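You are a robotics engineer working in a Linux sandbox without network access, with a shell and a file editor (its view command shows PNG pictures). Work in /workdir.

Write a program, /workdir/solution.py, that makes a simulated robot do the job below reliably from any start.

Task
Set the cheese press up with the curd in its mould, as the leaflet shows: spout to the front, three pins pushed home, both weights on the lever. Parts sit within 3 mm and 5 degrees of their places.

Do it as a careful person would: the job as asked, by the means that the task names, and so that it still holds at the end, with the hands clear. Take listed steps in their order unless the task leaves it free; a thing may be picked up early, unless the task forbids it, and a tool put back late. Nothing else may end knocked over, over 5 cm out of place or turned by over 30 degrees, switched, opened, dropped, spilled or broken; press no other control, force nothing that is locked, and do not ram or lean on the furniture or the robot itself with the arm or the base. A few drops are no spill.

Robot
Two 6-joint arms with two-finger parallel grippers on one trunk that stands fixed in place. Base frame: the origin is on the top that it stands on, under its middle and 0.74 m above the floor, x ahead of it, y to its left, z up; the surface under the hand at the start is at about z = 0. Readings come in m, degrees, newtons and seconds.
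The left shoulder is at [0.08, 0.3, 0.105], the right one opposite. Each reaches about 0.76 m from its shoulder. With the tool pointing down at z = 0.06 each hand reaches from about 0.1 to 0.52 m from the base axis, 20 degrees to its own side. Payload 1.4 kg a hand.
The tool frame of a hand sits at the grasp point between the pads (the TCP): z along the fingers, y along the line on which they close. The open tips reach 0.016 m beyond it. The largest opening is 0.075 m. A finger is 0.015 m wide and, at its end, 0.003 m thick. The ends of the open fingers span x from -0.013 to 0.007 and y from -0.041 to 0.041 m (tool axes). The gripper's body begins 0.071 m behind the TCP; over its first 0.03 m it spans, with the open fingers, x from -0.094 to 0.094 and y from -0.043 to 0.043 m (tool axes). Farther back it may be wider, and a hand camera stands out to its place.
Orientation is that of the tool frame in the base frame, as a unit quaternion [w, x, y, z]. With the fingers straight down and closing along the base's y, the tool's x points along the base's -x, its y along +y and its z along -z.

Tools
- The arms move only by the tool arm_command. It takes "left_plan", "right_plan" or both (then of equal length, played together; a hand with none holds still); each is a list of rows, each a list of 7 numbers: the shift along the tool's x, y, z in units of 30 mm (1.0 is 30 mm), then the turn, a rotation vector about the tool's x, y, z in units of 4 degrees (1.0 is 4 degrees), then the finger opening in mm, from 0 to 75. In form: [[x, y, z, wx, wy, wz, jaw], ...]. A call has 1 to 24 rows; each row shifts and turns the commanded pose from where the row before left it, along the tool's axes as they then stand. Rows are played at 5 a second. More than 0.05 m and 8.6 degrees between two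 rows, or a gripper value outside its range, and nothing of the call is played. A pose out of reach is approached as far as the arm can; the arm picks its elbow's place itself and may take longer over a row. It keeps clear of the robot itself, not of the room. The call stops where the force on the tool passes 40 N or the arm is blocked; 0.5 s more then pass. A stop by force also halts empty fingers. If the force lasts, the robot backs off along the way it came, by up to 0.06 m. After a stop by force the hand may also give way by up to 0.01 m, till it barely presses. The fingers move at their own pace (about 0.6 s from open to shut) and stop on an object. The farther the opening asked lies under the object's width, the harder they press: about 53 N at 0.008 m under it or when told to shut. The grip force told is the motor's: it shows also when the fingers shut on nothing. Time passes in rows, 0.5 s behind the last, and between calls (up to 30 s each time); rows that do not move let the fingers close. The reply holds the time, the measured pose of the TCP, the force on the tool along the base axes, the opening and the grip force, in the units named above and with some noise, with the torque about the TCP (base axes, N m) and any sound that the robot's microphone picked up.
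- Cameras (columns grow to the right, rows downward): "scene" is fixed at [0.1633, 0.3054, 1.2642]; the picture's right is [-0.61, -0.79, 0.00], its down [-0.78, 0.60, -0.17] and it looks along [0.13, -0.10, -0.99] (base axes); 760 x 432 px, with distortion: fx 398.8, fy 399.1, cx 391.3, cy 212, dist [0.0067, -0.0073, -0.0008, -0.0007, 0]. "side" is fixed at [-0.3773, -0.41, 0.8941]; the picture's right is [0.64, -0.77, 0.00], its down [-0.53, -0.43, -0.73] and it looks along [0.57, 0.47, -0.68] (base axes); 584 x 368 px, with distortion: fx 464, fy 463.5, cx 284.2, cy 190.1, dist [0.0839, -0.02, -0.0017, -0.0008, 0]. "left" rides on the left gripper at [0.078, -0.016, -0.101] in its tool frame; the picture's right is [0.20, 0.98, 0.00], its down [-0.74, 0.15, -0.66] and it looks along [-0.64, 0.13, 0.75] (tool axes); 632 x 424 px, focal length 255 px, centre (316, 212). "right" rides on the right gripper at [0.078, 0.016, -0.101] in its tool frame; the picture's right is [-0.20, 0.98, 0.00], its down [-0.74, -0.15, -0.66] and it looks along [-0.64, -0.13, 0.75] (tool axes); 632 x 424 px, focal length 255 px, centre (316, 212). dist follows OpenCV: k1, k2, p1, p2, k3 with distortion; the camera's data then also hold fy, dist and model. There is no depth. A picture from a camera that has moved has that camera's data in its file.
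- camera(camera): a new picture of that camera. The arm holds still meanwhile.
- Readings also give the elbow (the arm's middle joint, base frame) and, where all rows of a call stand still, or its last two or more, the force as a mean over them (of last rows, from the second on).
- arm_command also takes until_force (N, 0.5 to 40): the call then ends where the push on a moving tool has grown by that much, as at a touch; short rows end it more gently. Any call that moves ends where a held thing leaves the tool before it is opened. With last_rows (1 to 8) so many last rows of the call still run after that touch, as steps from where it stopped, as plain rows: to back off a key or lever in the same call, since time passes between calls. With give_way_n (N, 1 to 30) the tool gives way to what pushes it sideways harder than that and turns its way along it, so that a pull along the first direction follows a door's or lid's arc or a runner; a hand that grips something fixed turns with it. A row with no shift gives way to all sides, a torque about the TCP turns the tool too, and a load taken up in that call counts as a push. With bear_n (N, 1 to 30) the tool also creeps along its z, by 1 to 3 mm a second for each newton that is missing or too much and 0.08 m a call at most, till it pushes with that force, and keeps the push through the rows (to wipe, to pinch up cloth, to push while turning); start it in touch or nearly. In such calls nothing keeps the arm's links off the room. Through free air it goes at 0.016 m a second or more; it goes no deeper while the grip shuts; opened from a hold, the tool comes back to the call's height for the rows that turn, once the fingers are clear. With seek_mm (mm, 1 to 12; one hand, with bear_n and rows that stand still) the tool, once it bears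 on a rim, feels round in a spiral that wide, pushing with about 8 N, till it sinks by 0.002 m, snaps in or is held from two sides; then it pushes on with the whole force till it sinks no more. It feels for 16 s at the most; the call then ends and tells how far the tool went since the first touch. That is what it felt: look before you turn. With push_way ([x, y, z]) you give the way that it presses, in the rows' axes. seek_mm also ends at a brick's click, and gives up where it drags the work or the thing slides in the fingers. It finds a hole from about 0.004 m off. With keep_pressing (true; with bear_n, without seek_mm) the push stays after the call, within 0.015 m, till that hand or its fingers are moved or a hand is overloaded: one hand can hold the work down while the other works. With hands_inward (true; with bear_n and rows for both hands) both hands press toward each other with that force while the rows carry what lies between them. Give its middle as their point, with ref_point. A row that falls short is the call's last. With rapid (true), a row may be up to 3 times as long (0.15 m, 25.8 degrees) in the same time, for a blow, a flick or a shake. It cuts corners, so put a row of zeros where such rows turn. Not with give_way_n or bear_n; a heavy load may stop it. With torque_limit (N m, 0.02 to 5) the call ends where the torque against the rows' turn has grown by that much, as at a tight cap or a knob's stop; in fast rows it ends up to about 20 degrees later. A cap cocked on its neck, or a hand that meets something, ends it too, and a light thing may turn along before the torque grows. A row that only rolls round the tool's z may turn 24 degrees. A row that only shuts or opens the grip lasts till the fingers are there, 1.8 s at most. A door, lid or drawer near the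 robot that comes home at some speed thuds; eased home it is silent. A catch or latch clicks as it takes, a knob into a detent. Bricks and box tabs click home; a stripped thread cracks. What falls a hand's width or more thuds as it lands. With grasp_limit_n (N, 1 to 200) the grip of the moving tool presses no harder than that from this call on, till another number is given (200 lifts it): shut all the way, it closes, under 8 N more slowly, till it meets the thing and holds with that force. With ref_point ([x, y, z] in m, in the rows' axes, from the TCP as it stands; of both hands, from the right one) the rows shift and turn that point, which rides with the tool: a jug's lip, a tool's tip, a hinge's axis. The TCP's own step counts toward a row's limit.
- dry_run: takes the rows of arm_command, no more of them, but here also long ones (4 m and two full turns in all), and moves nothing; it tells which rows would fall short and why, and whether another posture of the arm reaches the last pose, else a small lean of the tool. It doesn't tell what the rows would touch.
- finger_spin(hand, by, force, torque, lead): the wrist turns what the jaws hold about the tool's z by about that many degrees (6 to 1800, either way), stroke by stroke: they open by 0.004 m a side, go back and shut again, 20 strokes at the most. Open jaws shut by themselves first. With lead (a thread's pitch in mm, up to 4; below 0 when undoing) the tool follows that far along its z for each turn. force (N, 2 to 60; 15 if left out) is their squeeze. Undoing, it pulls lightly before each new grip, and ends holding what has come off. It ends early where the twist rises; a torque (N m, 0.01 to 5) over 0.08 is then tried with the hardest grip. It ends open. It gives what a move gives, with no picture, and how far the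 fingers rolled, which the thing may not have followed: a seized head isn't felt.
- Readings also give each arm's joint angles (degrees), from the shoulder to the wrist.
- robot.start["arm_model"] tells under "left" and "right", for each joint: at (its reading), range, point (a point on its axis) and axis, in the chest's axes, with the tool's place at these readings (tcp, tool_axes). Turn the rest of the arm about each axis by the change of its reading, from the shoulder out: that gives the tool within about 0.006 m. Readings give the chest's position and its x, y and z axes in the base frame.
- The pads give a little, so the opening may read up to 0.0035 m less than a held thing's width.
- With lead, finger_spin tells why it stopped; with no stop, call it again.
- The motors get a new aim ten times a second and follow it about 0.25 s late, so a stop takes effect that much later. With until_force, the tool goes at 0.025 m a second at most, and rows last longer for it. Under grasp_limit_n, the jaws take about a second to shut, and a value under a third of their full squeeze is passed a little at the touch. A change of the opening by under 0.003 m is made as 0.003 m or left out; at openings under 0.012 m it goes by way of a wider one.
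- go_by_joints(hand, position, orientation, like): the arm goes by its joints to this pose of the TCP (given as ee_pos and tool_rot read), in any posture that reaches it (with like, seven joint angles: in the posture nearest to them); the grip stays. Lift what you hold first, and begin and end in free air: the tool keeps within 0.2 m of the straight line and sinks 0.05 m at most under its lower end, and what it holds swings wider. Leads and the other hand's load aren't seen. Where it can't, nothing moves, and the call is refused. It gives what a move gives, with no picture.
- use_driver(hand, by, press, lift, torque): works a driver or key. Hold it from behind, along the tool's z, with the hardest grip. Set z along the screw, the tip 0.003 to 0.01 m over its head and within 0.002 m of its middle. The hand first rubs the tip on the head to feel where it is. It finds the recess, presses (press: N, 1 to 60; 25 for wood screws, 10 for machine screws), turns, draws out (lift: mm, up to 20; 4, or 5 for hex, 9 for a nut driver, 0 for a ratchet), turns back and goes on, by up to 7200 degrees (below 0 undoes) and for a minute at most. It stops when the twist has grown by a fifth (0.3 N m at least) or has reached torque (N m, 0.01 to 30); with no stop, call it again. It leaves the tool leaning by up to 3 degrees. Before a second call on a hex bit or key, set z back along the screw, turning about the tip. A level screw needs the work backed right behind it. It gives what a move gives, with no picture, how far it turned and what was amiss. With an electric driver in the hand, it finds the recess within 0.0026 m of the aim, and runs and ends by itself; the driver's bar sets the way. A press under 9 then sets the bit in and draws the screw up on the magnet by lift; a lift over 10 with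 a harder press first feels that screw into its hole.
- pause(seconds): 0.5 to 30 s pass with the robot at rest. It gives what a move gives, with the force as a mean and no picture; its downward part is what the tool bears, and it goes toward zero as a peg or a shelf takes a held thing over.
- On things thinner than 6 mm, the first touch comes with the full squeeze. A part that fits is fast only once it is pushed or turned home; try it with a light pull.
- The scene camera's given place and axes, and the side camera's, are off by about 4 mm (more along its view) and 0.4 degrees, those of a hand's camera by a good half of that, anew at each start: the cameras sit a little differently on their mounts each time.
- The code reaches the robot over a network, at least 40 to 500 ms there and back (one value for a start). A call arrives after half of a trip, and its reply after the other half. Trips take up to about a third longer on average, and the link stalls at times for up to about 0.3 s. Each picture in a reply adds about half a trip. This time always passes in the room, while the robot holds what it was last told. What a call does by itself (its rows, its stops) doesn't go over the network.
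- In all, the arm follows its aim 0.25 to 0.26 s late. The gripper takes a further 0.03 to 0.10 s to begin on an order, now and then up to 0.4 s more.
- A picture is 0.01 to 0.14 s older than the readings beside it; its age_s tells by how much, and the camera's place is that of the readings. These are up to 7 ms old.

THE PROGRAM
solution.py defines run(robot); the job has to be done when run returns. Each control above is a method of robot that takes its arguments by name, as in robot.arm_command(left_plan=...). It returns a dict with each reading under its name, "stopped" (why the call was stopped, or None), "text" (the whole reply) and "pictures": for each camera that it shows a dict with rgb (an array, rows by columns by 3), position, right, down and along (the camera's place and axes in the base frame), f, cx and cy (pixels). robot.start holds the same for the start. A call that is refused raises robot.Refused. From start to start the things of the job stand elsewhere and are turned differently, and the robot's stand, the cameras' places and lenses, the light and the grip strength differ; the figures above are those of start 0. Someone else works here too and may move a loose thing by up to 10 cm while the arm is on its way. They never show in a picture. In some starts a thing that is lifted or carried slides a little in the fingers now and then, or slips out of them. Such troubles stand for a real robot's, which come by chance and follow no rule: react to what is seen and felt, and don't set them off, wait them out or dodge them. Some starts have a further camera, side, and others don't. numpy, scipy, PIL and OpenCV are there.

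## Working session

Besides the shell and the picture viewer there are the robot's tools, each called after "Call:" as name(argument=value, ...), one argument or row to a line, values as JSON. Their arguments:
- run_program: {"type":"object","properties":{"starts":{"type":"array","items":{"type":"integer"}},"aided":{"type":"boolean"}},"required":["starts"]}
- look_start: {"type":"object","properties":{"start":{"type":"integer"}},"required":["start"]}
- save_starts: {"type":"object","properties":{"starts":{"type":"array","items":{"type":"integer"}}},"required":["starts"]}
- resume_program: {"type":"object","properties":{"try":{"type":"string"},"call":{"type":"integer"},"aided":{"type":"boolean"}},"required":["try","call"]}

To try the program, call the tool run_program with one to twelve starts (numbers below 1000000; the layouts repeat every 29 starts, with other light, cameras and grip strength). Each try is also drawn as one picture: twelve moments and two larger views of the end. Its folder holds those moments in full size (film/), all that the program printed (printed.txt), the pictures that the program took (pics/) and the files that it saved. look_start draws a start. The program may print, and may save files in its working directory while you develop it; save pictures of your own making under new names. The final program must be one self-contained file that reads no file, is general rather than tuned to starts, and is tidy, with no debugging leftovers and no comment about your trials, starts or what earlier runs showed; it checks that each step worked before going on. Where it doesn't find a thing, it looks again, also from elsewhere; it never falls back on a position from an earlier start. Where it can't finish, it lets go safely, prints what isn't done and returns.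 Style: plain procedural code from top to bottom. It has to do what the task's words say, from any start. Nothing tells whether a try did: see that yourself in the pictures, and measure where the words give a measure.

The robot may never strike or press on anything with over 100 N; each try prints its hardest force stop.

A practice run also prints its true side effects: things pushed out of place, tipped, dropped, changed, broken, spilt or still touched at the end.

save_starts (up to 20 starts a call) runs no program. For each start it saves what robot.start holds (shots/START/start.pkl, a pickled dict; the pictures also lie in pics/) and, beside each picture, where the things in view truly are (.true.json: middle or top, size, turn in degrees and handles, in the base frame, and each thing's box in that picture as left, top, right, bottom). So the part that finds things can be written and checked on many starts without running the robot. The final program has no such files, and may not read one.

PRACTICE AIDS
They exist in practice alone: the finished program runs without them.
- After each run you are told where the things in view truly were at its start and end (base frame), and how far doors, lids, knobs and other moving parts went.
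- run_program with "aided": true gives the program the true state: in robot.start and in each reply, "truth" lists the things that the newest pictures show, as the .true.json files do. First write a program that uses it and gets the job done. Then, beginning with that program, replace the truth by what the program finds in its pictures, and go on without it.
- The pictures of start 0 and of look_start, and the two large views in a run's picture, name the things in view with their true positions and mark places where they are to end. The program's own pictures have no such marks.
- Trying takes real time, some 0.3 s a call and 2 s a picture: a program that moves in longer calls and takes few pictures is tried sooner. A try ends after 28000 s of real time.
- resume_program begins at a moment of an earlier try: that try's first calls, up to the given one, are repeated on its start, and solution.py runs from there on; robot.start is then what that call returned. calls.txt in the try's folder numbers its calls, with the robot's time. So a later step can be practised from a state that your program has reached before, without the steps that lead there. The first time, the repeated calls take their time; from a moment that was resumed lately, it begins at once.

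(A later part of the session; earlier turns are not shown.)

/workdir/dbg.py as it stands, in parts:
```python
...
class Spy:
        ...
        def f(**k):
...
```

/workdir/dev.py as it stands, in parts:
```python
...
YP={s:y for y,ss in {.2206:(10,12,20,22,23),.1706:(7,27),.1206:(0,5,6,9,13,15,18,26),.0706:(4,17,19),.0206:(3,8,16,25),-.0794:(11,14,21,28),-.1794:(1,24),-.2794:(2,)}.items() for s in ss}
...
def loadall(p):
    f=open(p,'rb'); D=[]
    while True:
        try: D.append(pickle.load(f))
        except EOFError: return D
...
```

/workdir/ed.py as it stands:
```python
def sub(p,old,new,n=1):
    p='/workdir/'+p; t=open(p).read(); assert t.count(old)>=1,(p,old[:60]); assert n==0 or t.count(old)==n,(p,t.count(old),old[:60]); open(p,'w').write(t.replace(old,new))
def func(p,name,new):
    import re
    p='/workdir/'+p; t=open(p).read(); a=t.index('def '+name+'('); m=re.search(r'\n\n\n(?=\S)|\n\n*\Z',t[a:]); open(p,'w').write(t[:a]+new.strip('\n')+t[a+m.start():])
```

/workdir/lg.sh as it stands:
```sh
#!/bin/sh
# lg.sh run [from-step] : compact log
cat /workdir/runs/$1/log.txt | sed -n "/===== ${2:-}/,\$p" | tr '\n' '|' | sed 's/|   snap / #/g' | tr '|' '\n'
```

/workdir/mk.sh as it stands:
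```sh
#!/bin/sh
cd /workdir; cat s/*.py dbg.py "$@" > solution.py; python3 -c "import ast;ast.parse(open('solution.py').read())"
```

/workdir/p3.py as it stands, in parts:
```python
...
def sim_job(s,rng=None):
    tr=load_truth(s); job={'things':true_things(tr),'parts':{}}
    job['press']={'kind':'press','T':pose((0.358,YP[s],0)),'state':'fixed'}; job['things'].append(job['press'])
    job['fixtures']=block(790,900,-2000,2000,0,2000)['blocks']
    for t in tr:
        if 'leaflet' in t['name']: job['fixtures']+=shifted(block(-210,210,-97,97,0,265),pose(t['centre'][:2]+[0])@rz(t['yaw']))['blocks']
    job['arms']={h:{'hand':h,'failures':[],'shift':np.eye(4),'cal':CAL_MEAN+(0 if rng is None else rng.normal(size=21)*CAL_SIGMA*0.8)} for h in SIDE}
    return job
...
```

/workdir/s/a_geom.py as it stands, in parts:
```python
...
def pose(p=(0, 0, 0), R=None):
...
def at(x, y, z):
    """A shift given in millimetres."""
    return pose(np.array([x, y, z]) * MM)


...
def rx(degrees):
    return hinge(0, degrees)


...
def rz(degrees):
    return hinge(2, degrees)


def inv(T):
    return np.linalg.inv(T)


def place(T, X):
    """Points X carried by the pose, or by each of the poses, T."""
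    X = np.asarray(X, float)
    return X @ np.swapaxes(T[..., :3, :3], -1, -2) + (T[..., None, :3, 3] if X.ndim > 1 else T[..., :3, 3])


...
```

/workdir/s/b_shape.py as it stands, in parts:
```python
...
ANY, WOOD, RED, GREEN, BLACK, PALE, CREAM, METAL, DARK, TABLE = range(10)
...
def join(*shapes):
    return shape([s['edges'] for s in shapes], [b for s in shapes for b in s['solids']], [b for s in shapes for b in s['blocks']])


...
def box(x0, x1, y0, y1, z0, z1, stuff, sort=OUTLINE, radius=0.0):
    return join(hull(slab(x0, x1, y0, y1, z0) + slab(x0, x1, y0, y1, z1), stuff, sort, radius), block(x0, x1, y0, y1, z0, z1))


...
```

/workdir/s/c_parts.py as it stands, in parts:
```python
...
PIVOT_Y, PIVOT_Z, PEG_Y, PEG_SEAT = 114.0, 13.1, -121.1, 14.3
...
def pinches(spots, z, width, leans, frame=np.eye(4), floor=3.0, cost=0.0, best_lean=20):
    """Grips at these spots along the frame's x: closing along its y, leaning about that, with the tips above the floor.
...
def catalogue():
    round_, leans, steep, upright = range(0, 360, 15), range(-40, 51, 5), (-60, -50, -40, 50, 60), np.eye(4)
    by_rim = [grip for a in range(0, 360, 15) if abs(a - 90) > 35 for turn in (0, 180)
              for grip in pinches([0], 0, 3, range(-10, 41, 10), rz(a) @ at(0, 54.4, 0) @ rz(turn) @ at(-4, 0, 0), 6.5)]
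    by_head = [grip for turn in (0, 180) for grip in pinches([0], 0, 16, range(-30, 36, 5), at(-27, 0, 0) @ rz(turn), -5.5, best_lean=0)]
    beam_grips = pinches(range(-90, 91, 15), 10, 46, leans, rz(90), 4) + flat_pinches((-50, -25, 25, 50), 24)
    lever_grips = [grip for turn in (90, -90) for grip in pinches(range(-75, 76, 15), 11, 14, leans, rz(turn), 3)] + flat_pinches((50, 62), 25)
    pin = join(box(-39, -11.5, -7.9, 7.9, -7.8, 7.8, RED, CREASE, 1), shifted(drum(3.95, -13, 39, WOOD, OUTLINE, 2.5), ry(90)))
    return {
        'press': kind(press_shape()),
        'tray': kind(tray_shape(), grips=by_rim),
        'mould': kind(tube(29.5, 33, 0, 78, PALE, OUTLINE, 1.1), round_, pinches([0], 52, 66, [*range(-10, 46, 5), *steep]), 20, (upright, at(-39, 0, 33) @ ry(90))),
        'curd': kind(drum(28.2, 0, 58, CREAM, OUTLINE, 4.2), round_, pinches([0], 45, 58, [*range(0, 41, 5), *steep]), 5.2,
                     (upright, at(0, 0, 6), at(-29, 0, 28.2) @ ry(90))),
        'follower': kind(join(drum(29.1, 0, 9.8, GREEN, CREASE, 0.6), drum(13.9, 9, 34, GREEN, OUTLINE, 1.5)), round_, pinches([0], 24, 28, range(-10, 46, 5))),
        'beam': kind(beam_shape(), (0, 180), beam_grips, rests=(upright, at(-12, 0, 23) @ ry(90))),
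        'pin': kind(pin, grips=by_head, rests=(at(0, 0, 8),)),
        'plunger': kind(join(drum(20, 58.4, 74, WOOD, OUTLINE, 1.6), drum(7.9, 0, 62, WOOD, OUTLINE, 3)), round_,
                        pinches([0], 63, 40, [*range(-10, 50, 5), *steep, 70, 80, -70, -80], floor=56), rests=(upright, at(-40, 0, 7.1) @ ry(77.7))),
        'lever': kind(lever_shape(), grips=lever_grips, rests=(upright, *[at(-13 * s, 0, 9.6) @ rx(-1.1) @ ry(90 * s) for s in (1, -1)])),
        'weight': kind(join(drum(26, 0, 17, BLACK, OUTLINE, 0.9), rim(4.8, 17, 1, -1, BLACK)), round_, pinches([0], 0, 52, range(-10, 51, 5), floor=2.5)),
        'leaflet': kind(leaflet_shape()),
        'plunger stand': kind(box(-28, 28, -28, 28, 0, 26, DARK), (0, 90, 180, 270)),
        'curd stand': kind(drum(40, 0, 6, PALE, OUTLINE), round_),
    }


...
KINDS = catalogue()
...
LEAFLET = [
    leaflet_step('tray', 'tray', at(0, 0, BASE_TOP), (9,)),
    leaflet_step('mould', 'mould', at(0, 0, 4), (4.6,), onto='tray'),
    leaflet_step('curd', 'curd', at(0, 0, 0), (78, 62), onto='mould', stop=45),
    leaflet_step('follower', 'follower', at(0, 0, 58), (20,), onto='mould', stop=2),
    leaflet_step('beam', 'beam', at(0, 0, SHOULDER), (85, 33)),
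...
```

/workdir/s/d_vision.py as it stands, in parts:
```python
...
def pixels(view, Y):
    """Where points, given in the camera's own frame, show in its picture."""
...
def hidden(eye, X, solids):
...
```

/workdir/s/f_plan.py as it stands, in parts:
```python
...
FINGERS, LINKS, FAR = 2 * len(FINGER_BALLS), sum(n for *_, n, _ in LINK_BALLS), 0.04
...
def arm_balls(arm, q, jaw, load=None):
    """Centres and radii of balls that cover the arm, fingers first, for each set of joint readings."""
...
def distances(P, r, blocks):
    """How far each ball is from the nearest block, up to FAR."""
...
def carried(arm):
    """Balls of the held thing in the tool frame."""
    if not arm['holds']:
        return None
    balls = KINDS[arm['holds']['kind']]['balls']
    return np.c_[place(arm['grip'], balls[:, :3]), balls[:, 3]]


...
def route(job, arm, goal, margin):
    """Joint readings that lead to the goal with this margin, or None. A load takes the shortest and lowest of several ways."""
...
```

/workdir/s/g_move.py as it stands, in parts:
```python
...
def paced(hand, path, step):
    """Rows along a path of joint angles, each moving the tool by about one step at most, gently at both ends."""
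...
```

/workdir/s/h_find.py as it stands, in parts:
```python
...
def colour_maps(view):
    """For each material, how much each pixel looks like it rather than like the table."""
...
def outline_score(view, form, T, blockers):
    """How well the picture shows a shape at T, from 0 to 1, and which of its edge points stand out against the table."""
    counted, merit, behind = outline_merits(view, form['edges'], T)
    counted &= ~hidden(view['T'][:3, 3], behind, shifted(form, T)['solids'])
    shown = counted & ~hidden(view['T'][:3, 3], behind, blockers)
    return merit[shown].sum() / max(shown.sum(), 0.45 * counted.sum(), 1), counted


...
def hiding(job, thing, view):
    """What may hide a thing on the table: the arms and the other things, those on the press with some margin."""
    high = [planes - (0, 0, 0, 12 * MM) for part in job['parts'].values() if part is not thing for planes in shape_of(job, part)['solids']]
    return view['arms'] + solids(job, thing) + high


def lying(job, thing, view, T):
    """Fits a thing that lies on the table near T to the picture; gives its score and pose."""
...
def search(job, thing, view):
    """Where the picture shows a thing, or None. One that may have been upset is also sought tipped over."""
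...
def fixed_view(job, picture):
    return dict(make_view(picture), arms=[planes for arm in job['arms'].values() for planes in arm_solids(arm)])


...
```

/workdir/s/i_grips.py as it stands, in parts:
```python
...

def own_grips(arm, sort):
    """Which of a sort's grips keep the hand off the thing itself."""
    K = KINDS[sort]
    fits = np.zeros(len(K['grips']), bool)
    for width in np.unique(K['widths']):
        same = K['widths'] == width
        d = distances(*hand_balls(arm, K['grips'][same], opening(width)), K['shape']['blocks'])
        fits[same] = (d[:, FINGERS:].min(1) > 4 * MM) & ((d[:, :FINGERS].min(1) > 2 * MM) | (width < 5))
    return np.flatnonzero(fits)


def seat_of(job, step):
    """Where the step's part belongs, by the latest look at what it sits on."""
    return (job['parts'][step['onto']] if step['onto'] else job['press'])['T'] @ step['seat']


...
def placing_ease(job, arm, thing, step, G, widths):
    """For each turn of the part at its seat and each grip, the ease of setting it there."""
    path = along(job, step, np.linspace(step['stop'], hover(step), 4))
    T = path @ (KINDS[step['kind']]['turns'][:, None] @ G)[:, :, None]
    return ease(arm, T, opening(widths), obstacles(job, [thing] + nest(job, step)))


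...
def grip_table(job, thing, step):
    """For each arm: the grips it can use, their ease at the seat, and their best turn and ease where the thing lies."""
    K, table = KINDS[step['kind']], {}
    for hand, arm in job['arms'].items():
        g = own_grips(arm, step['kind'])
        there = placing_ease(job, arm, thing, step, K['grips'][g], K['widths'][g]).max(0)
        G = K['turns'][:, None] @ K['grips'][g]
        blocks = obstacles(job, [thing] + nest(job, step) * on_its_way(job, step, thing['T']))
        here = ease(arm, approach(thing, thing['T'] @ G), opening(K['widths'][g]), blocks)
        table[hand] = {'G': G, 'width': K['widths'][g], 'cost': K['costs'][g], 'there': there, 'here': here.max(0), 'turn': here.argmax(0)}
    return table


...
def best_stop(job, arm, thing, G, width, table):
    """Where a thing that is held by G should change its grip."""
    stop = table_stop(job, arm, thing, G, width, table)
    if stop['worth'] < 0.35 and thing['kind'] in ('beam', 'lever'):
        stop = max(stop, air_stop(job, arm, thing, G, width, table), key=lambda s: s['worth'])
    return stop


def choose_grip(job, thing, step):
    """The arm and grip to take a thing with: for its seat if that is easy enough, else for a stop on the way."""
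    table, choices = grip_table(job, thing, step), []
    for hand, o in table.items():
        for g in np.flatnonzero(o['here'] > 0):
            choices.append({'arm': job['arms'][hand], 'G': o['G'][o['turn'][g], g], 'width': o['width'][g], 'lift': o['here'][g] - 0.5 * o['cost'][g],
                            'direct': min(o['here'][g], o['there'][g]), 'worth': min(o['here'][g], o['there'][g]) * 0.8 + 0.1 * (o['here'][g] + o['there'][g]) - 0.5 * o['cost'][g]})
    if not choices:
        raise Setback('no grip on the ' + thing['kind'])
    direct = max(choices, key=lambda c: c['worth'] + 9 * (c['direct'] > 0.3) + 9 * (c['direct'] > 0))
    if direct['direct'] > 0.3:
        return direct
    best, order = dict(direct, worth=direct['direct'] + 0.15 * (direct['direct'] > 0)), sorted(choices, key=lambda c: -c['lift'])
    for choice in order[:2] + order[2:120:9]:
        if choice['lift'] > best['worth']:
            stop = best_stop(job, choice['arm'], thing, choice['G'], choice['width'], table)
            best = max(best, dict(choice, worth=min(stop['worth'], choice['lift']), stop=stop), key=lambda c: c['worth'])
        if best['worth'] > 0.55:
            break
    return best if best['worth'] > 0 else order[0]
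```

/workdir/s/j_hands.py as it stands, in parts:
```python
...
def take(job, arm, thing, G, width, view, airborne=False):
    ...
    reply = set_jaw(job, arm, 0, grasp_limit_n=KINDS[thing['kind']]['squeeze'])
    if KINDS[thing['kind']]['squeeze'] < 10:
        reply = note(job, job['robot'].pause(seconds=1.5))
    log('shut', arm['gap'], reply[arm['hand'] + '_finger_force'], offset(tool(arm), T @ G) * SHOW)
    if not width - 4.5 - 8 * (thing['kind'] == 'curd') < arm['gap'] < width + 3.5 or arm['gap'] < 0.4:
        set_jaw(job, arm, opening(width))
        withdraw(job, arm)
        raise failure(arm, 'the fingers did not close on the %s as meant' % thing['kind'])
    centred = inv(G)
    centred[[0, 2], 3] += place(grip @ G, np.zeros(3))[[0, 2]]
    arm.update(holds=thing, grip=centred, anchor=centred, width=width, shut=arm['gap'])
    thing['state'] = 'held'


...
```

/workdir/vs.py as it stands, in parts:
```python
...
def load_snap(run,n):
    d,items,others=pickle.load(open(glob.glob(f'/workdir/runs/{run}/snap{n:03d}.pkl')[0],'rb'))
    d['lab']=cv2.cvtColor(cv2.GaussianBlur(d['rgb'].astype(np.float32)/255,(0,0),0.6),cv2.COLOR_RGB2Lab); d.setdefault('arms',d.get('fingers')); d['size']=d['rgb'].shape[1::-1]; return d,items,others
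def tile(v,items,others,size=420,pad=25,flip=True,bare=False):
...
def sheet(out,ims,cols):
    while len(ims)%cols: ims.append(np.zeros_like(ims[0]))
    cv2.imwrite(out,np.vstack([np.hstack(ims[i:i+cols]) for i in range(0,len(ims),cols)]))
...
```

```bash
cd /workdir; export OMP_NUM_THREADS=1; cat > /tmp/e.py <<'E'
from ed import *
sub('s/c_parts.py',"    pin = join(box(-39","    by_peg = [grip for turn in (0, 180) for grip in pinches([0], 30, 7, range(-10, 51, 5), at(0, PEG_Y, 0) @ rz(turn), cost=0.7)]\n    pin = join(box(-39")
sub('s/c_parts.py',"grips=lever_grips,","grips=lever_grips + by_peg,")
E
PYTHONPATH=. python3 /tmp/e.py; python3 p3.py 1 2 12 14 24 | sed 's/ \([a-z]\{3,4\}\) \([lr]\)/ \1\U\2/g; s/0\././g' | cut -c1-200; cat > /tmp/a.py <<'E'
import sys; sys.argv=['x']
exec(open('p3.py').read().split("if __name__")[0])
for s in (6,18,21,23):
    job=sim_job(s); pins=[t for t in job['things'] if t['kind']=='pin']; print(s,[(np.round((p['T'][:2,3]-(0.358,YP[s]))*1e3),round(np.degrees(np.arctan2(p['T'][1,0],p['T'][0,0])))) for p in pins])
    for step in LEAFLET[:10]:
        if step['name'] in('tray','beam','left pin','lever pin'): print('  ',step['name'],[round(max(o['here'].max() for o in grip_table(job,p,dict(LEAFLET[9])).values()),2) for p in pins])
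        th=[t for t in job['things'] if t['kind']==step['kind'] and t['state']=='loose'][0]
        if step['kind']!='pin': th['T']=seat_of(job,step); th['state']='set'; job['parts'][step['name']]=th
E
python3 /tmp/a.py
```

```text
1 yp-.18: trayL.9*TAB moulR1.0 curdR1.0 follR1.0 beamR.2 pinR.6 pinR.6 plunR1.0 leveR.6 pinR.7*TAB weigR.7 weigR.7 2
2 yp-.28: trayR.7 moulR1.0 curdR1.0 follR1.0 beamR.4*AIR pinR.6 pinR.6 plunR1.0 leveR.6 pinR.6 weigR.7 weigR.7 4
12 yp.22: trayL.9 moulL1.0 curdL1.0 follL1.0 beamR.1 pinL.6 pinL.6 plunL1.0 leveR.3 pinL.6 weigL.7 weigL.7 1
14 yp-.08: trayL.8 moulR1.0 curdL1.0 follL1.0 beamR.7 pinR.6*TAB pinR.6 plunR.8 leveR.2 pinR.6 weigR.7 weigR.7 1
24 yp-.18: trayR.9 moulR1.0 curdL.8 follR1.0 beamR.2 pinR.6 pinR.6 plunR1.0 leveR.6*TAB pinR.6 weigR.7 weigR.7 2
6 [(array([  36., -213.]), -8), (array([ -75., -183.]), 12), (array([  38., -171.]), -3)]
   tray [np.float64(0.66), np.float64(0.66), np.float64(0.5)]
   beam [np.float64(0.66), np.float64(0.66), np.float64(0.5)]
   left pin [np.float64(0.66), np.float64(0.66), np.float64(-1.0)]
   lever pin [np.float64(0.66), np.float64(0.66), np.float64(-1.0)]
18 [(array([ -25., -193.]), -130), (array([  -8., -252.]), 0), (array([  97., -235.]), 29)]
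   tray [np.float64(0.5), np.float64(0.66), np.float64(0.66)]
   beam [np.float64(0.5), np.float64(0.66), np.float64(0.66)]
   left pin [np.float64(-1.0), np.float64(0.66), np.float64(0.66)]
   lever pin [np.float64(-1.0), np.float64(0.66), np.float64(0.66)]
21 [(array([  26., -168.]), -2), (array([ -65., -249.]), -8), (array([  48., -278.]), 17)]
   tray [np.float64(0.37), np.float64(0.66), np.float64(0.66)]
   beam [np.float64(0.37), np.float64(0.66), np.float64(0.66)]
   left pin [np.float64(-1.0), np.float64(0.66), np.float64(0.66)]
   lever pin [np.float64(-1.0), np.float64(0.66), np.float64(0.66)]
23 [(array([  -5., -173.]), -2), (array([  39., -249.]), 30), (array([ -10., -321.]), 4)]
   tray [np.float64(0.66), np.float64(0.66), np.float64(0.66)]
   beam [np.float64(0.66), np.float64(0.66), np.float64(0.66)]
   left pin [np.float64(0.46), np.float64(0.66), np.float64(0.66)]
   lever pin [np.float64(0.46), np.float64(0.66), np.float64(0.66)]
```

```bash
cd /workdir; export OMP_NUM_THREADS=1; cat > /tmp/e.py <<'E'
from ed import *
sub('s/c_parts.py',"    beam_grips =","    by_head += [(rx(roll) @ at(0, 0, 3) @ G, width, cost + 0.7) for roll in (-22, 22) for G, width, cost in by_head[::2]]\n    beam_grips =")
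sub('s/i_grips.py','''def own_grips(''','''def squared(thing, G):
    """The grip once the fingers are shut: a pin that is taken askew rolls square between them."""
    return rx(-np.degrees(np.arctan(G[..., 2, 1] / G[..., 1, 1]))) @ G if thing['kind'] == 'pin' else G


def own_grips(''')
sub('s/i_grips.py',"placing_ease(job, arm, thing, step, K['grips'][g], K['widths'][g])","placing_ease(job, arm, thing, step, squared(thing, K['grips'][g]), K['widths'][g])")
sub('s/i_grips.py',"best_stop(job, choice['arm'], thing, choice['G'], choice['width'], table)","best_stop(job, choice['arm'], thing, squared(thing, choice['G']), choice['width'], table)")
sub('s/j_hands.py',"centred = inv(G)","centred = inv(squared(thing, G))")
E
PYTHONPATH=. python3 /tmp/e.py; python3 p3.py 6 18 21 23 9| sed 's/ \([a-z]\{3,4\}\) \([lr]\)/ \1\U\2/g; s/0\././g' | cut -c1-200; python3 /tmp/a.py | grep lever; ./mk.sh
```

```text
6 yp.12: trayL.9 moulR1.0 curdL1.0 follL1.0 beamR.7*TAB pinL.6 pinR.6 plunL1.0 leveR.6 pinL.4 weigR.7 weigR.7 1
18 yp.12: trayL.9 moulL1.0 curdL1.0 follL1.0 beamL.5 pinL.6 pinR.6 plunL1.0 leveR.6 pinR.1*TAB weigR.7 weigL.7 2
21 yp-.08: trayL.7*TAB moulL1.0 curdL1.0 follR1.0 beamL.6 pinR.7*TAB pinR.6 plunR1.0 leveR.6 pinR-.0 weigR.7 weigR.7 2
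23 yp.22: trayL.6 moulL1.0 curdL1.0 follL1.0 beamR.1 pinL.6 pinL.6 plunL.7 leveL.6 pinL.1 weigL.7 weigL.7 1
9 yp.12: trayL.5 moulL1.0 curdL1.0 follL1.0 beamR.7 pinR.7*TAB pinR.6 plunL.6 leveR.6 pinL.5 weigR.7 weigR.7 2
   lever pin [np.float64(0.66), np.float64(0.66), np.float64(0.45)]
   lever pin [np.float64(0.45), np.float64(0.66), np.float64(0.66)]
   lever pin [np.float64(0.45), np.float64(0.66), np.float64(0.66)]
   lever pin [np.float64(0.46), np.float64(0.66), np.float64(0.66)]
```

Call:
run_program(
  starts=[2,18,17,20],
  aided=true,
)

```text
start 2: the program ran to its end; ended at 504 s after 256 calls; force stops 0; side effects: none; picture: runs/033_start2/film.png
truly, at the start (base frame, m): steel whey tray middle [0.298, 0.083, 0.009], turned -80.0 degrees; white cheese mould middle [0.198, -0.152, 0.039], turned -109.0 degrees; fresh curd middle [0.411, -0.068, 0.035], turned -93.0 degrees; green follower middle [0.047, -0.116, 0.017], turned -179.0 degrees; oak cross beam middle [0.25, -0.468, 0.012], turned -91.0 degrees; red press pin middle [0.415, -0.48, 0.008], turned -62.0 degrees; red press pin middle [0.354, -0.535, 0.008], turned -88.0 degrees; red press pin middle [0.425, -0.588, 0.008], turned -73.0 degrees; beech plunger middle [0.181, -0.435, 0.037], turned -28.0 degrees; ash lever middle [0.543, -0.541, 0.028], turned -92.0 degrees; iron press weight middle [0.174, -0.634, 0.009], turned -122.0 degrees; iron press weight middle [0.32, -0.665, 0.009], turned 0.0 degrees; plunger stand middle [0.233, -0.265, 0.013], turned -90.0 degrees; cheese press leaflet middle [0.621, 0.005, 0.133], turned -100.0 degrees; curd stand middle [0.411, -0.068, 0.003], turned -93.0 degrees
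truly, at the end (base frame, m): steel whey tray middle [0.345, -0.28, 0.031], turned -90.0 degrees; white cheese mould middle [0.358, -0.28, 0.065], turned -155.0 degrees; fresh curd middle [0.358, -0.28, 0.055], turned -124.0 degrees; green follower middle [0.047, -0.116, 0.017], turned -179.0 degrees; oak cross beam middle [0.25, -0.468, 0.012], turned -91.0 degrees; red press pin middle [0.415, -0.48, 0.008], turned -62.0 degrees; red press pin middle [0.354, -0.535, 0.008], turned -88.0 degrees; red press pin middle [0.425, -0.588, 0.008], turned -73.0 degrees; beech plunger middle [0.181, -0.435, 0.037], turned -28.0 degrees; ash lever middle [0.543, -0.541, 0.028], turned -92.0 degrees; iron press weight middle [0.174, -0.634, 0.009], turned -122.0 degrees; iron press weight middle [0.32, -0.665, 0.009], turned 0.0 degrees
The mould has come out of its seat.
follower, try 1: no grip on the follower
follower, try 2: no grip on the follower
follower, try 3: no grip on the follower
follower, try 4: no grip on the follower
follower, try 5: no grip on the follower
follower, try 6: no grip on the follower
follower, try 7: no grip on the follower
follower, try 8: no grip on the follower
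follower, try 9: no grip on the follower
Stopped: the follower could not be set.
Not done: follower, beam, left pin, right pin, plunger, lever, lever pin, first weight, second weight.

start 18: the program ran to its end; ended at 1213 s after 752 calls; force stops 0; side effects: none; picture: runs/033_start18/film.png
truly, at the start (base frame, m): steel whey tray middle [0.291, 0.556, 0.009], turned -18.0 degrees; white cheese mould middle [0.197, 0.316, 0.039], turned 82.0 degrees; fresh curd middle [0.375, 0.322, 0.035], turned -88.0 degrees; green follower middle [0.482, 0.221, 0.017], turned 54.0 degrees; oak cross beam middle [0.165, -0.076, 0.012], turned -122.0 degrees; red press pin middle [0.333, -0.072, 0.008], turned 140.0 degrees; red press pin middle [0.35, -0.131, 0.008], turned -90.0 degrees; red press pin middle [0.455, -0.114, 0.008], turned -61.0 degrees; beech plunger middle [0.12, 0.174, 0.037], turned -87.0 degrees; ash lever middle [0.557, -0.179, 0.028], turned -95.0 degrees; iron press weight middle [0.201, -0.259, 0.009], turned -100.0 degrees; iron press weight middle [0.324, -0.318, 0.009], turned -76.0 degrees; curd stand middle [0.375, 0.322, 0.003], turned -88.0 degrees; plunger stand middle [0.233, 0.135, 0.013], turned -90.0 degrees; cheese press leaflet middle [0.664, 0.437, 0.133], turned -91.0 degrees
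truly, at the end (base frame, m): steel whey tray middle [0.346, 0.12, 0.031], turned -90.0 degrees; white cheese mould middle [0.358, 0.121, 0.065], turned 28.0 degrees; green follower middle [0.358, 0.12, 0.101], turned 66.0 degrees; oak cross beam middle [0.358, 0.12, 0.152], turned -90.0 degrees; red press pin middle [0.356, 0.22, 0.206], turned -90.0 degrees; red press pin middle [0.346, 0.02, 0.152], turned -89.0 degrees; red press pin middle [0.345, 0.22, 0.152], turned -89.0 degrees; beech plunger middle [0.359, 0.12, 0.154], turned -93.0 degrees; ash lever middle [0.358, 0.105, 0.218], turned -90.0 degrees; iron press weight middle [0.36, -0.015, 0.212], turned -46.0 degrees; iron press weight middle [0.359, -0.017, 0.229], turned -42.0 degrees; separator disc middle [0.163, -0.876, 0.013], turned -90.0 degrees
left pin, try 1: the pin is not where it was seen
lever pin, try 1: the lever has shifted in its fork
The cheese press is set up.

start 17: the program ran to its end; ended at 1665 s after 1044 calls; force stops 0; side effects: none; picture: runs/033_start17/film.png
truly, at the start (base frame, m): steel whey tray middle [0.322, 0.504, 0.009], turned 80.0 degrees; white cheese mould middle [0.243, 0.291, 0.039], turned 96.0 degrees; fresh curd middle [0.382, 0.294, 0.035], turned -81.0 degrees; green follower middle [0.166, 0.177, 0.017], turned -111.0 degrees; oak cross beam middle [0.154, -0.109, 0.012], turned 76.0 degrees; red press pin middle [0.406, -0.109, 0.008], turned -62.0 degrees; red press pin middle [0.375, -0.19, 0.008], turned -91.0 degrees; red press pin middle [0.268, -0.184, 0.008], turned -75.0 degrees; beech plunger middle [0.542, 0.045, 0.037], turned 61.0 degrees; ash lever middle [0.511, -0.181, 0.028], turned -106.0 degrees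; iron press weight middle [0.28, -0.303, 0.009], turned -92.0 degrees; iron press weight middle [0.376, -0.338, 0.009], turned -75.0 degrees; curd stand middle [0.382, 0.294, 0.003], turned -81.0 degrees; cheese press leaflet middle [0.607, 0.465, 0.133], turned -83.0 degrees; plunger stand middle [0.233, 0.085, 0.013], turned -90.0 degrees
truly, at the end (base frame, m): steel whey tray middle [0.344, 0.07, 0.031], turned -90.0 degrees; white cheese mould middle [0.357, 0.069, 0.065], turned 66.0 degrees; green follower middle [0.357, 0.069, 0.101], turned -136.0 degrees; oak cross beam middle [0.358, 0.07, 0.152], turned 90.0 degrees; red press pin middle [0.346, 0.17, 0.152], turned -90.0 degrees; red press pin middle [0.346, -0.03, 0.152], turned -90.0 degrees; red press pin middle [0.356, 0.17, 0.206], turned -90.0 degrees; beech plunger middle [0.359, 0.07, 0.154], turned 57.0 degrees; ash lever middle [0.359, 0.056, 0.218], turned -89.0 degrees; iron press weight middle [0.36, -0.064, 0.212], turned -42.0 degrees; iron press weight middle [0.36, -0.065, 0.229], turned -32.0 degrees; separator disc middle [0.163, -0.926, 0.013], turned -90.0 degrees
tray, try 1: the tray is not in its seat
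beam, try 1: the fingers were stopped on the way to the beam
beam, try 2: the beam has slipped out of the fingers
beam, try 3: the fingers were stopped on the way to the beam
beam, try 4: the fingers were stopped on the way to the beam
beam, try 5: no free way for the right arm
plunger, try 1: the plunger is not where it was seen
The cheese press is set up.

start 20: the program ran to its end; ended at 535 s after 236 calls; force stops 0; side effects: press curd is still touched; picture: runs/033_start20/film.png
truly, at the start (base frame, m): steel whey tray middle [0.185, 0.618, 0.009], turned 35.0 degrees; white cheese mould middle [0.215, 0.379, 0.039], turned -68.0 degrees; fresh curd middle [0.414, 0.43, 0.035], turned 27.0 degrees; green follower middle [0.496, 0.211, 0.017], turned 4.0 degrees; oak cross beam middle [0.111, 0.038, 0.012], turned 89.0 degrees; red press pin middle [0.286, 0.046, 0.008], turned -82.0 degrees; red press pin middle [0.268, -0.024, 0.008], turned -115.0 degrees; red press pin middle [0.335, -0.074, 0.008], turned -85.0 degrees; beech plunger middle [0.153, 0.23, 0.037], turned -99.0 degrees; ash lever middle [0.446, -0.094, 0.028], turned -82.0 degrees; iron press weight middle [0.173, -0.187, 0.009], turned -60.0 degrees; iron press weight middle [0.29, -0.174, 0.009], turned -54.0 degrees; curd stand middle [0.397, 0.451, 0.003], turned -82.0 degrees; plunger stand middle [0.233, 0.235, 0.013], turned -90.0 degrees; cheese press leaflet middle [0.577, 0.55, 0.133], turned -87.0 degrees
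truly, at the end (base frame, m): steel whey tray middle [0.344, 0.22, 0.031], turned -89.0 degrees; white cheese mould middle [0.358, 0.22, 0.065], turned -147.0 degrees; fresh curd middle [0.228, 0.125, 0.052], turned -32.0 degrees; green follower middle [0.496, 0.211, 0.017], turned 4.0 degrees; oak cross beam middle [0.111, 0.038, 0.012], turned 89.0 degrees; red press pin middle [0.286, 0.046, 0.008], turned -82.0 degrees; red press pin middle [0.268, -0.024, 0.008], turned -115.0 degrees; red press pin middle [0.335, -0.074, 0.008], turned -85.0 degrees; beech plunger middle [0.155, 0.155, 0.015], turned -6.0 degrees; ash lever middle [0.446, -0.094, 0.028], turned -82.0 degrees; iron press weight middle [0.173, -0.187, 0.009], turned -60.0 degrees; iron press weight middle [0.29, -0.174, 0.009], turned -54.0 degrees; plunger stand middle [0.233, 0.235, 0.013], turned -90.0 degrees; separator disc middle [0.163, -0.776, 0.013], turned -90.0 degrees; curd stand middle [0.397, 0.452, 0.003], turned -82.0 degrees; separator disc middle [0.255, -0.776, 0.013], turned -90.0 degrees
curd, try 1: the curd has slipped out of the fingers
curd, try 2: the curd has slipped out of the fingers
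curd, try 3: the curd has slipped out of the fingers
curd, try 4: the curd has slipped out of the fingers
curd, try 5: the curd has slipped out of the fingers
curd, try 6: the curd has slipped out of the fingers
curd, try 7: the curd has slipped out of the fingers
curd, try 8: the curd has slipped out of the fingers
curd, try 9: the curd has slipped out of the fingers
Stopped: the curd could not be set.
While clearing the hands: the curd has slipped out of the fingers
While clearing the hands: the curd has slipped out of the fingers
While clearing the hands: the curd has slipped out of the fingers
While clearing the hands: the curd has slipped out of the fingers
Not done: curd, follower, beam, left pin, right pin, plunger, lever, lever pin, first weight, second weight.
```

```bash
cd /workdir; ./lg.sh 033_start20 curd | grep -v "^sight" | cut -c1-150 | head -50
```

```text
===== curd
call 163
gone plunger
search plunger [29.9] [426.6 31.3 0.0]
search plunger [40.9] [156.9 161.6 -0.0]
grip curd left 1.00 False 20.00 [1.9 -3.3 55.3]
travel right 28.00 6 99 0
travel left 28.00 14 61 0
found 0.98 115 [-1.4 -8.8 -0.4 -0.0 -0.1 -0.0] E[-3.0 -5.7 -0.4] #60
near 0.82 197 [0.2 -0.2 -0.2 -0.1 -0.0 -0.0] E[-2.9 -5.8 -0.6]
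shut 50.50 4.20 [0.8 0.4 -0.5 -0.1 -0.1 -0.0]
in hand 0.82 86 50.50 [0.6 0.3 0.2 -0.4 -0.1 0.2] E[-2.5 -5.6 -0.6] #61
travel left 28.00 12 31 5
onto 0.86 136 [0.8 -0.0 0.4 -0.0 0.0 -0.0] E[-2.8 -6.7 0.2] #62
SETBACK the curd has slipped out of the fingers
onto 0.86 134 [-0.1 -0.0 0.3 -0.0 0.0 -0.0] E[-2.9 -6.7 0.5] #63
SETBACK the curd has slipped out of the fingers
travel left 28.00 8 22 6
SETBACK the curd has slipped out of the fingers
travel left 28.00 9 21 8
onto 0.74 112 [0.0 -0.1 0.1 -0.0 0.0 -0.0] E[-2.9 -6.8 0.6] #64
SETBACK the curd has slipped out of the fingers
onto 0.81 126 [-0.1 -0.0 0.2 -0.0 0.0 -0.0] E[-3.0 -6.8 0.7] #65
SETBACK the curd has slipped out of the fingers
travel left 28.00 8 27 3
SETBACK the curd has slipped out of the fingers
travel left 28.00 11 24 9
onto 0.79 124 [-0.3 0.1 0.0 0.0 -0.0 0.0] E[-3.2 -6.8 0.8] #66
SETBACK the curd has slipped out of the fingers
onto 0.80 126 [0.0 0.0 0.1 0.0 0.0 0.0] E[-3.2 -6.7 0.9] #67
SETBACK the curd has slipped out of the fingers
onto 0.74 116 [-0.1 -0.0 0.1 0.0 0.0 0.0] E[-3.3 -6.8 1.0] #68
SETBACK the curd has slipped out of the fingers
travel left 28.00 8 27 3
travel left 28.00 2 3 0
travel left 28.00 2 3 0
travel left 28.00 2 3 0
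```

```bash
cd /workdir; export OMP_NUM_THREADS=1; ls runs/033_start20/pics/*left.png | tail -22 | tr '\n' ' ' | sed 's/runs.033_start20.pics.//g'; cat > /tmp/a.py <<'E'
exec(open('dev.py').read())
for call,job,hand,goal,p in loadall('runs/033_start20/route.pkl'):
    arm=job['arms'][hand]
    if call>160 and call<200: print(call,hand,arm['gap'],arm.get('shut'))
    if p is not None and call<165:
        pl=[t for t in job['things'] if t['kind']=='plunger'][0]
        if pl['T'] is None: continue
        bl=[(pl['T']@B,h,r) for B,h,r in KINDS['plunger']['shape']['blocks']]; rows=paced(hand,p,0.012)
        P,r=arm_balls(arm,rows,max(arm['gap'],arm['jaw'] if not arm['holds'] else 0),carried(arm)); d=distances(P,r,bl)
        if d.min()<0.035: i=d.min(1).argmin(); print('near plunger',call,hand,round(d.min()*1e3),i,len(rows),d[i].argmin()-FINGERS,pl['T'][:3,3])
E
python3 /tmp/a.py; ./lg.sh 033_start20 tray | grep "plunger\|grip\|=====" | head; grep plunger runs/033_start20/log.txt | head -3
```

```text
221_left.png 226_left.png 229_left.png 233_left.png 235_left.png 236_left.png 238_left.png 243_left.png 245_left.png 249_left.png 251_left.png 252_left.png 254_left.png 255_left.png 257_left.png 262_left.png 264_left.png 266_left.png 268_left.png 270_left.png 272_left.png 274_left.png 165 right 74.89999999999999 None
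167 left 74.89999999999999 65.3
178 left 50.5 50.5
187 left 45.199999999999996 50.5
193 left 45.199999999999996 50.5
===== tray
gone plunger
search plunger [30.2] [460.6 -187.8 -0.0]
search plunger [51.1] [87.2 -42.5 0.0]
grip tray left 0.90 False 20.00 [54.6 -6.6 23.9]
===== mould
gone plunger
search plunger [25.3] [107.4 162.6 0.0]
search plunger [58.3] [85.7 -36.5 -0.0]
grip mould left 0.99 False 20.00 [0.0 3.8 62.3]
search plunger [31.6] [460.9 -187.2 0.0]
search plunger stand [79.0] [231.4 236.7 -0.0]
search plunger [60.7] [86.3 -37.0 -0.0]
```

View /workdir/runs/033_start20/film.png

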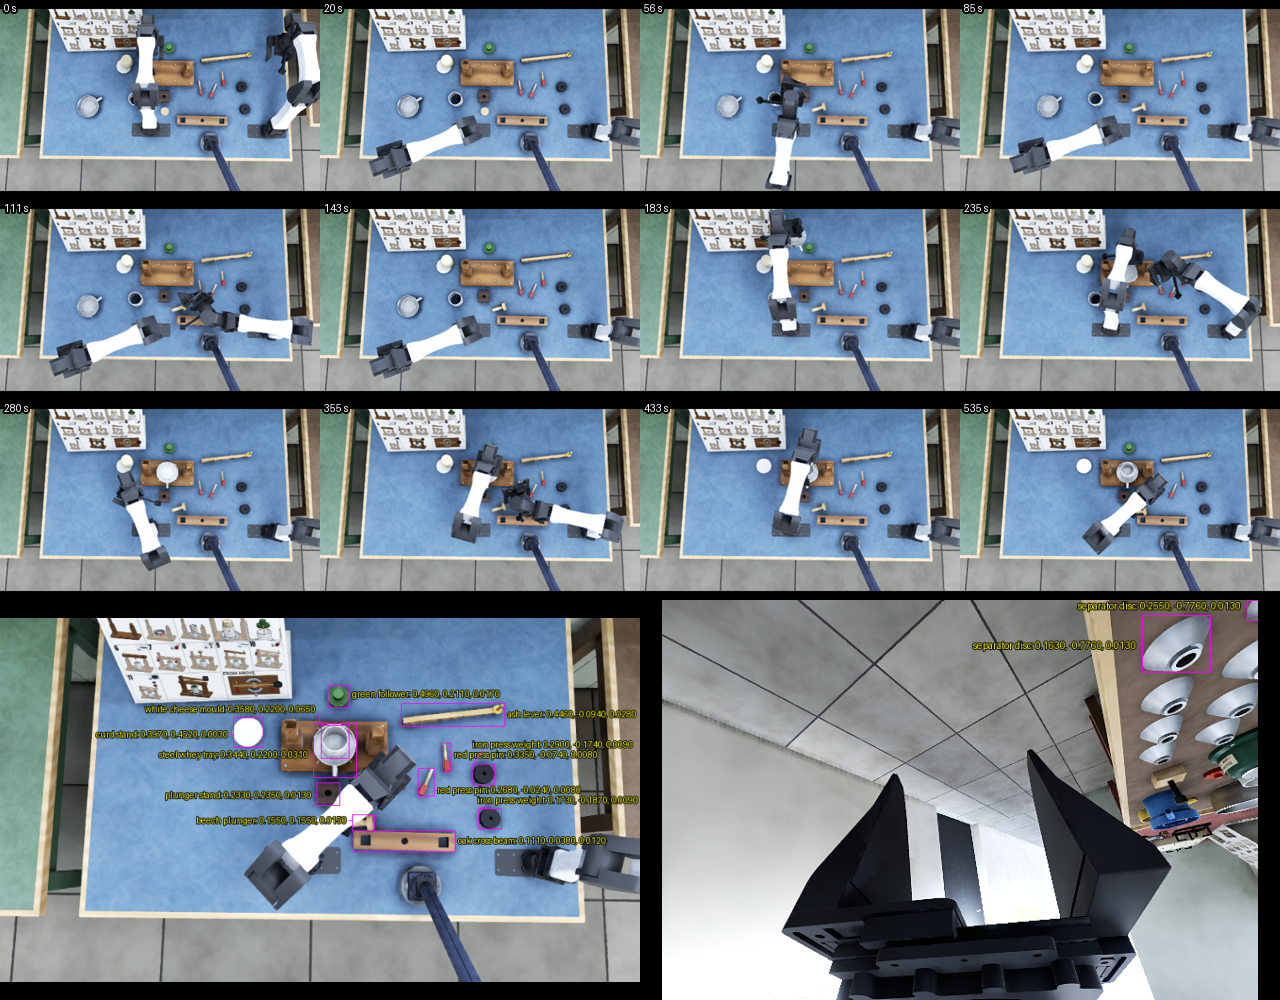

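```bash
cd /workdir; export OMP_NUM_THREADS=1; cat t8.py | head -30; ls runs/033_start20/pics/*scene.png runs/033_start17/pics/*scene.png | head -30 | tr '\n' ' ' | sed 's/runs.033_start...pics.//g'; cat runs/033_start20/pics/*scene.json | head -c 400; grep "search plunger \[" runs/033_start17/log.txt runs/031_start7/log.txt | cut -c1-100 | head -20; sed -n 1,40p s/d_vision.py
```

```text
exec(open('dev.py').read())
LAST=[]
def log(*a): LAST.append(a)
ORDER=['press','leaflet','tray','beam','lever','follower','weight','weight','pin','pin','pin','mould','curd','plunger','plunger stand']
for s in map(int,sys.argv[1:]):
    st=start_of(s); job={'ghosts':[],'parts':{},'arms':{h:new_arm(st,h) for h in SIDE},'things':[{'kind':k,'T':None,'upset':False,'state':'fixed' if k in('press','leaflet') else 'loose'} for k in ORDER]}; note(job,st)
    v=make_view(st['pictures']['scene']); v['arms']=[p for a in job['arms'].values() for p in arm_solids(a)]
    tr=true_things(load_truth(s))+[{'kind':'press','T':pose((.358,YP[s%29],0))}]; out=f'{s}:'; t0=time.time(); used=[]
    for th in job['things']:
        LAST.clear(); th['T']=T=search(job,th,v); sc=LAST[-1][2].max()/100 if LAST else 0; c=[t for t in tr if t['kind']==th['kind']]
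        if T is None: out+=f' {th["kind"][:4]}-NONE({sc:.1f},hid{max(hidden(v["T"][:3,3],place(t["T"],KINDS[th["kind"]]["balls"][:,:3]),v["arms"]).mean() for t in c):.1f})'; continue
        d,a=min((apart(T@R,t['T']) for t in c for R in KINDS[th['kind']]['turns']),key=lambda e:e[0]*1e3+e[1]*.3); a*=len(KINDS[th['kind']]['turns'])<5
        out+=f' {th["kind"][:4]}-BAD({sc:.2f},{d*1e3:.0f},{a:.0f})' if d>0.022 or a>10 else f' {sc*10:.0f}'
    print(out,f'{time.time()-t0:.0f}s',flush=True)
000_scene.png 005_scene.png 057_scene.png 1047_scene.png 151_scene.png 237_scene.png 316_scene.png 378_scene.png 387_scene.png 409_scene.png 444_scene.png 457_scene.png 483_scene.png 600_scene.png 676_scene.png 727_scene.png 733_scene.png 737_scene.png 739_scene.png 801_scene.png 923_scene.png 998_scene.png 000_scene.png 008_scene.png 060_scene.png 120_scene.png 197_scene.png {"position": [0.0796, 0.2303, 1.2503], "right": [0.0187, -0.9998, 0.0], "down": [-0.9931, -0.0186, -0.1156], "along": [0.1156, 0.0022, -0.9933], "f": 563.8, "cx": 391.3, "cy": 212.0, "fy": 564.3, "dist": [0.0067, -0.0073, -0.0008, -0.0007, 0], "model": "radial", "age_s": 0.089}{"position": [0.0796, 0.2303, 1.2503], "right": [0.0187, -0.9998, 0.0], "down": [-0.9931, -0.0186, -0.1156], "along": [0.1runs/033_start17/log.txt:search plunger [33.5] [471.8 -272.9 0.0]
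runs/033_start17/log.txt:search plunger [91.6] [544.0 39.7 0.0]
runs/033_start17/log.txt:search plunger [36.9] [470.9 -269.1 -0.0]
runs/033_start17/log.txt:search plunger [22.2] [685.2 710.2 -0.0]
runs/033_start17/log.txt:search plunger [38.7] [470.9 -268.8 0.0]
runs/033_start17/log.txt:search plunger [22.1] [674.0 710.3 -0.0]
runs/033_start17/log.txt:search plunger [38.7 -5.0] [470.9 -269.1 -0.0]
runs/033_start17/log.txt:search plunger [90.7 49.7] [543.9 39.8 0.0]
runs/031_start7/log.txt:search plunger [83.3] [207.4 17.1 -0.0]
runs/031_start7/log.txt:search plunger [22.6] [211.4 202.2 0.0]
runs/031_start7/log.txt:search plunger [58.9] [539.1 84.8 -0.0]
runs/031_start7/log.txt:search plunger [15.0] [454.7 -3.5 0.0]
runs/031_start7/log.txt:search plunger [14.8] [448.0 -251.1 0.0]
runs/031_start7/log.txt:search plunger [47.9] [165.9 81.7 0.0]
runs/031_start7/log.txt:search plunger [13.5] [572.3 69.2 -0.0]
runs/031_start7/log.txt:search plunger [48.8 89.4] [202.5 24.2 7.1]
# ---------------------------------------------------------------- fitting shapes to pictures

def make_view(picture):
    U, _, V = np.linalg.svd(np.array([picture['right'], picture['down'], picture['along']], float).T)
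    smooth = cv2.GaussianBlur(picture['rgb'].astype(np.float32) / 255, (0, 0), 0.6)
    return {'T': pose(picture['position'], U @ V), 'f': np.array([picture['f'], picture.get('fy', picture['f'])]),
            'c': np.array([picture['cx'], picture['cy']]) - 0.5, 'dist': np.array(picture.get('dist', np.zeros(5))),
            'lab': cv2.cvtColor(smooth, cv2.COLOR_RGB2Lab), 'size': smooth.shape[1::-1], 'arms': []}


def pixels(view, Y):
    """Where points, given in the camera's own frame, show in its picture."""
    z = np.maximum(Y[..., 2], 1e-3)
    x, y = Y[..., 0] / z, Y[..., 1] / z
    if view['dist'].any():
        k1, k2, p1, p2, k3 = view['dist']
        r = np.minimum(x * x + y * y, 2.0)
        d = 1 + r * (k1 + r * (k2 + r * k3))
        x, y = x * d + 2 * p1 * x * y + p2 * (r + 2 * x * x), y * d + p1 * (r + 2 * y * y) + 2 * p2 * x * y
    return np.stack([x, y], -1) * view['f'] + view['c']


def hidden(eye, X, solids):
    out, D = np.zeros(len(X), bool), X - eye
    for planes in solids:
        b = D @ planes[:, :3].T
        b[np.abs(b) < 1e-9] = 1e-9
        t = -(planes[:, :3] @ eye + planes[:, 3] + 0.6 * MM) / b
        out |= np.where(b < 0, t, 0).max(1).clip(0) < np.where(b > 0, t, 1).min(1).clip(None, 1)
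    return out


def contour(E, eye):
    """The edge points as the eye sees them, their outward normals, and which are outline and which a crease."""
    along, ray = E[:, 3:6], E[:, 0:3] - eye
    across = ray - along * np.sum(ray * along, -1, keepdims=True)
    distance = np.linalg.norm(across, axis=-1, keepdims=True)
    u, mean = across / distance, E[:, 6:9] + E[:, 9:12]
    out = np.cross(along, u)
    out *= np.where(np.sum(out * mean, -1, keepdims=True) < 0, -1, 1)
```

```bash
cd /workdir; export OMP_NUM_THREADS=1; cat >> dev.py <<'E'
def load_pic(f):
    p=json.load(open(f[:-4]+'.json')); p['rgb']=cv2.imread(f)[...,::-1].copy(); return p
def load_job(run,step):
    job=pickle.load(open(f'/workdir/runs/{run}/job_{step}.pkl','rb'))[0]; return job
E
cat > /tmp/a.py <<'E'
exec(open('vs.py').read().split("if __name__")[0])
job=load_job('033_start20','tray'); f=sorted(glob.glob('runs/033_start20/pics/*scene.png'))[1]; v=fixed_view(job,load_pic(f)); th=[t for t in job['things'] if t['kind']=='plunger'][0]; th['T']=None
T=pose((0.153,0.23,0)); s,P=lying(job,th,v,T); print(s,P[:3,3]); form=KINDS['plunger']['shape']
print(outline_score(v,form,P,[])[0],hidden(v['T'][:3,3],place(P,KINDS['plunger']['balls'][:,:3]),hiding(job,th,v)).mean())
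ims=[tile(v,[('plunger',P)],[],400,25,bare=True),tile(v,[('plunger',P)],[],400,25)]
u=pixels(v,place(inv(v['T']),place(P,np.array([[0,0,.074]]))))[0].astype(int); print(v['lab'][u[1],u[0]],WOOD,CREAM,colour_maps(v)[:,u[1],u[0]])
import re
n=[int(re.search(r'#(\d+)',l).group(1)) for l in os.popen("./lg.sh 033_start17 plunger | grep ^found | head -2")]; print(os.popen("./lg.sh 033_start17 plunger | grep ^found | head -2").read())
ims+=[tile(*load_snap('033_start17',k),400) for k in n]+[tile(*load_snap('033_start20',k),400) for k in (60,61)]
sheet('v/a.png',ims,3)
E
python3 /tmp/a.py; grep -n "def likeness" -B8 -A16 s/d_vision.py s/b_shape.py | cut -d- -f3- | head -40
```

```text
0.906552442863806 [0.15 0.23 0.  ]
0.9100847244262695 0.0
[90.7   1.02 15.59] 1 6 [1.   1.   0.   0.   0.   0.   0.76 0.   0.   0.  ]
found 0.32 37 [-3.3 4.7 0.1 -0.1 0.1 0.0] E[-1.3 -0.5 0.2] #275
found 1.00 90 [-14.0 10.7 -1.3 0.5 0.8 0.0] E[-11.6 5.2 -1.2] #276

    crease = np.isin(E[:, 13], (CREASE, NOOK)) & (face1 < -0.15) & (face2 < -0.15)
    return E[:, 0:3] + E[:, 12:13] * np.where(crease[..., None], unit(mean), out), out, outline, crease


def soft(x):
    return np.clip(0.5 + x, 0, 1)


s/d_vision.py:53:def likeness(lab, stuff):
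    """How well colours suit materials, from 0 to 1. Hues are taken relative to lightness, so that shade changes little."""
    L = lab[..., 0]
    red, yellow = lab[..., 1] / (L + 16), lab[..., 2] / (L + 16)
    return np.select([stuff == WOOD, stuff == RED, stuff == GREEN, stuff == BLACK, (stuff == PALE) | (stuff == CREAM)],
                     [(soft((yellow - 0.06) / 0.07) + soft((yellow + 0.14) / 0.1)) / 2 * soft((1.3 * np.abs(yellow) + 0.1 - red) / 0.12),
                      soft((red - 0.16) / 0.12) * soft((red - 0.9 * yellow - 0.03) / 0.12),
                      soft((-red - 0.15) / 0.1), soft((32 - L) / 10) * soft((lab[..., 2] + 14) / 6) * soft((8 - lab[..., 2]) / 6),
                      soft((L - 30) / 15) * soft((yellow + 0.27) / 0.08)], 1.0)


def visible_edges(view, camera, form, blockers, nearest=0.02):
    """The shape's edge points that a camera can see: their places, pixels, normals in the picture, and how fast they move along those."""
    E, eye, back = form['edges'], camera[:3, 3], inv(camera)
    X, out, outline, crease = contour(E, eye)
    Y = place(back, X)
    uv = pixels(view, Y)
```

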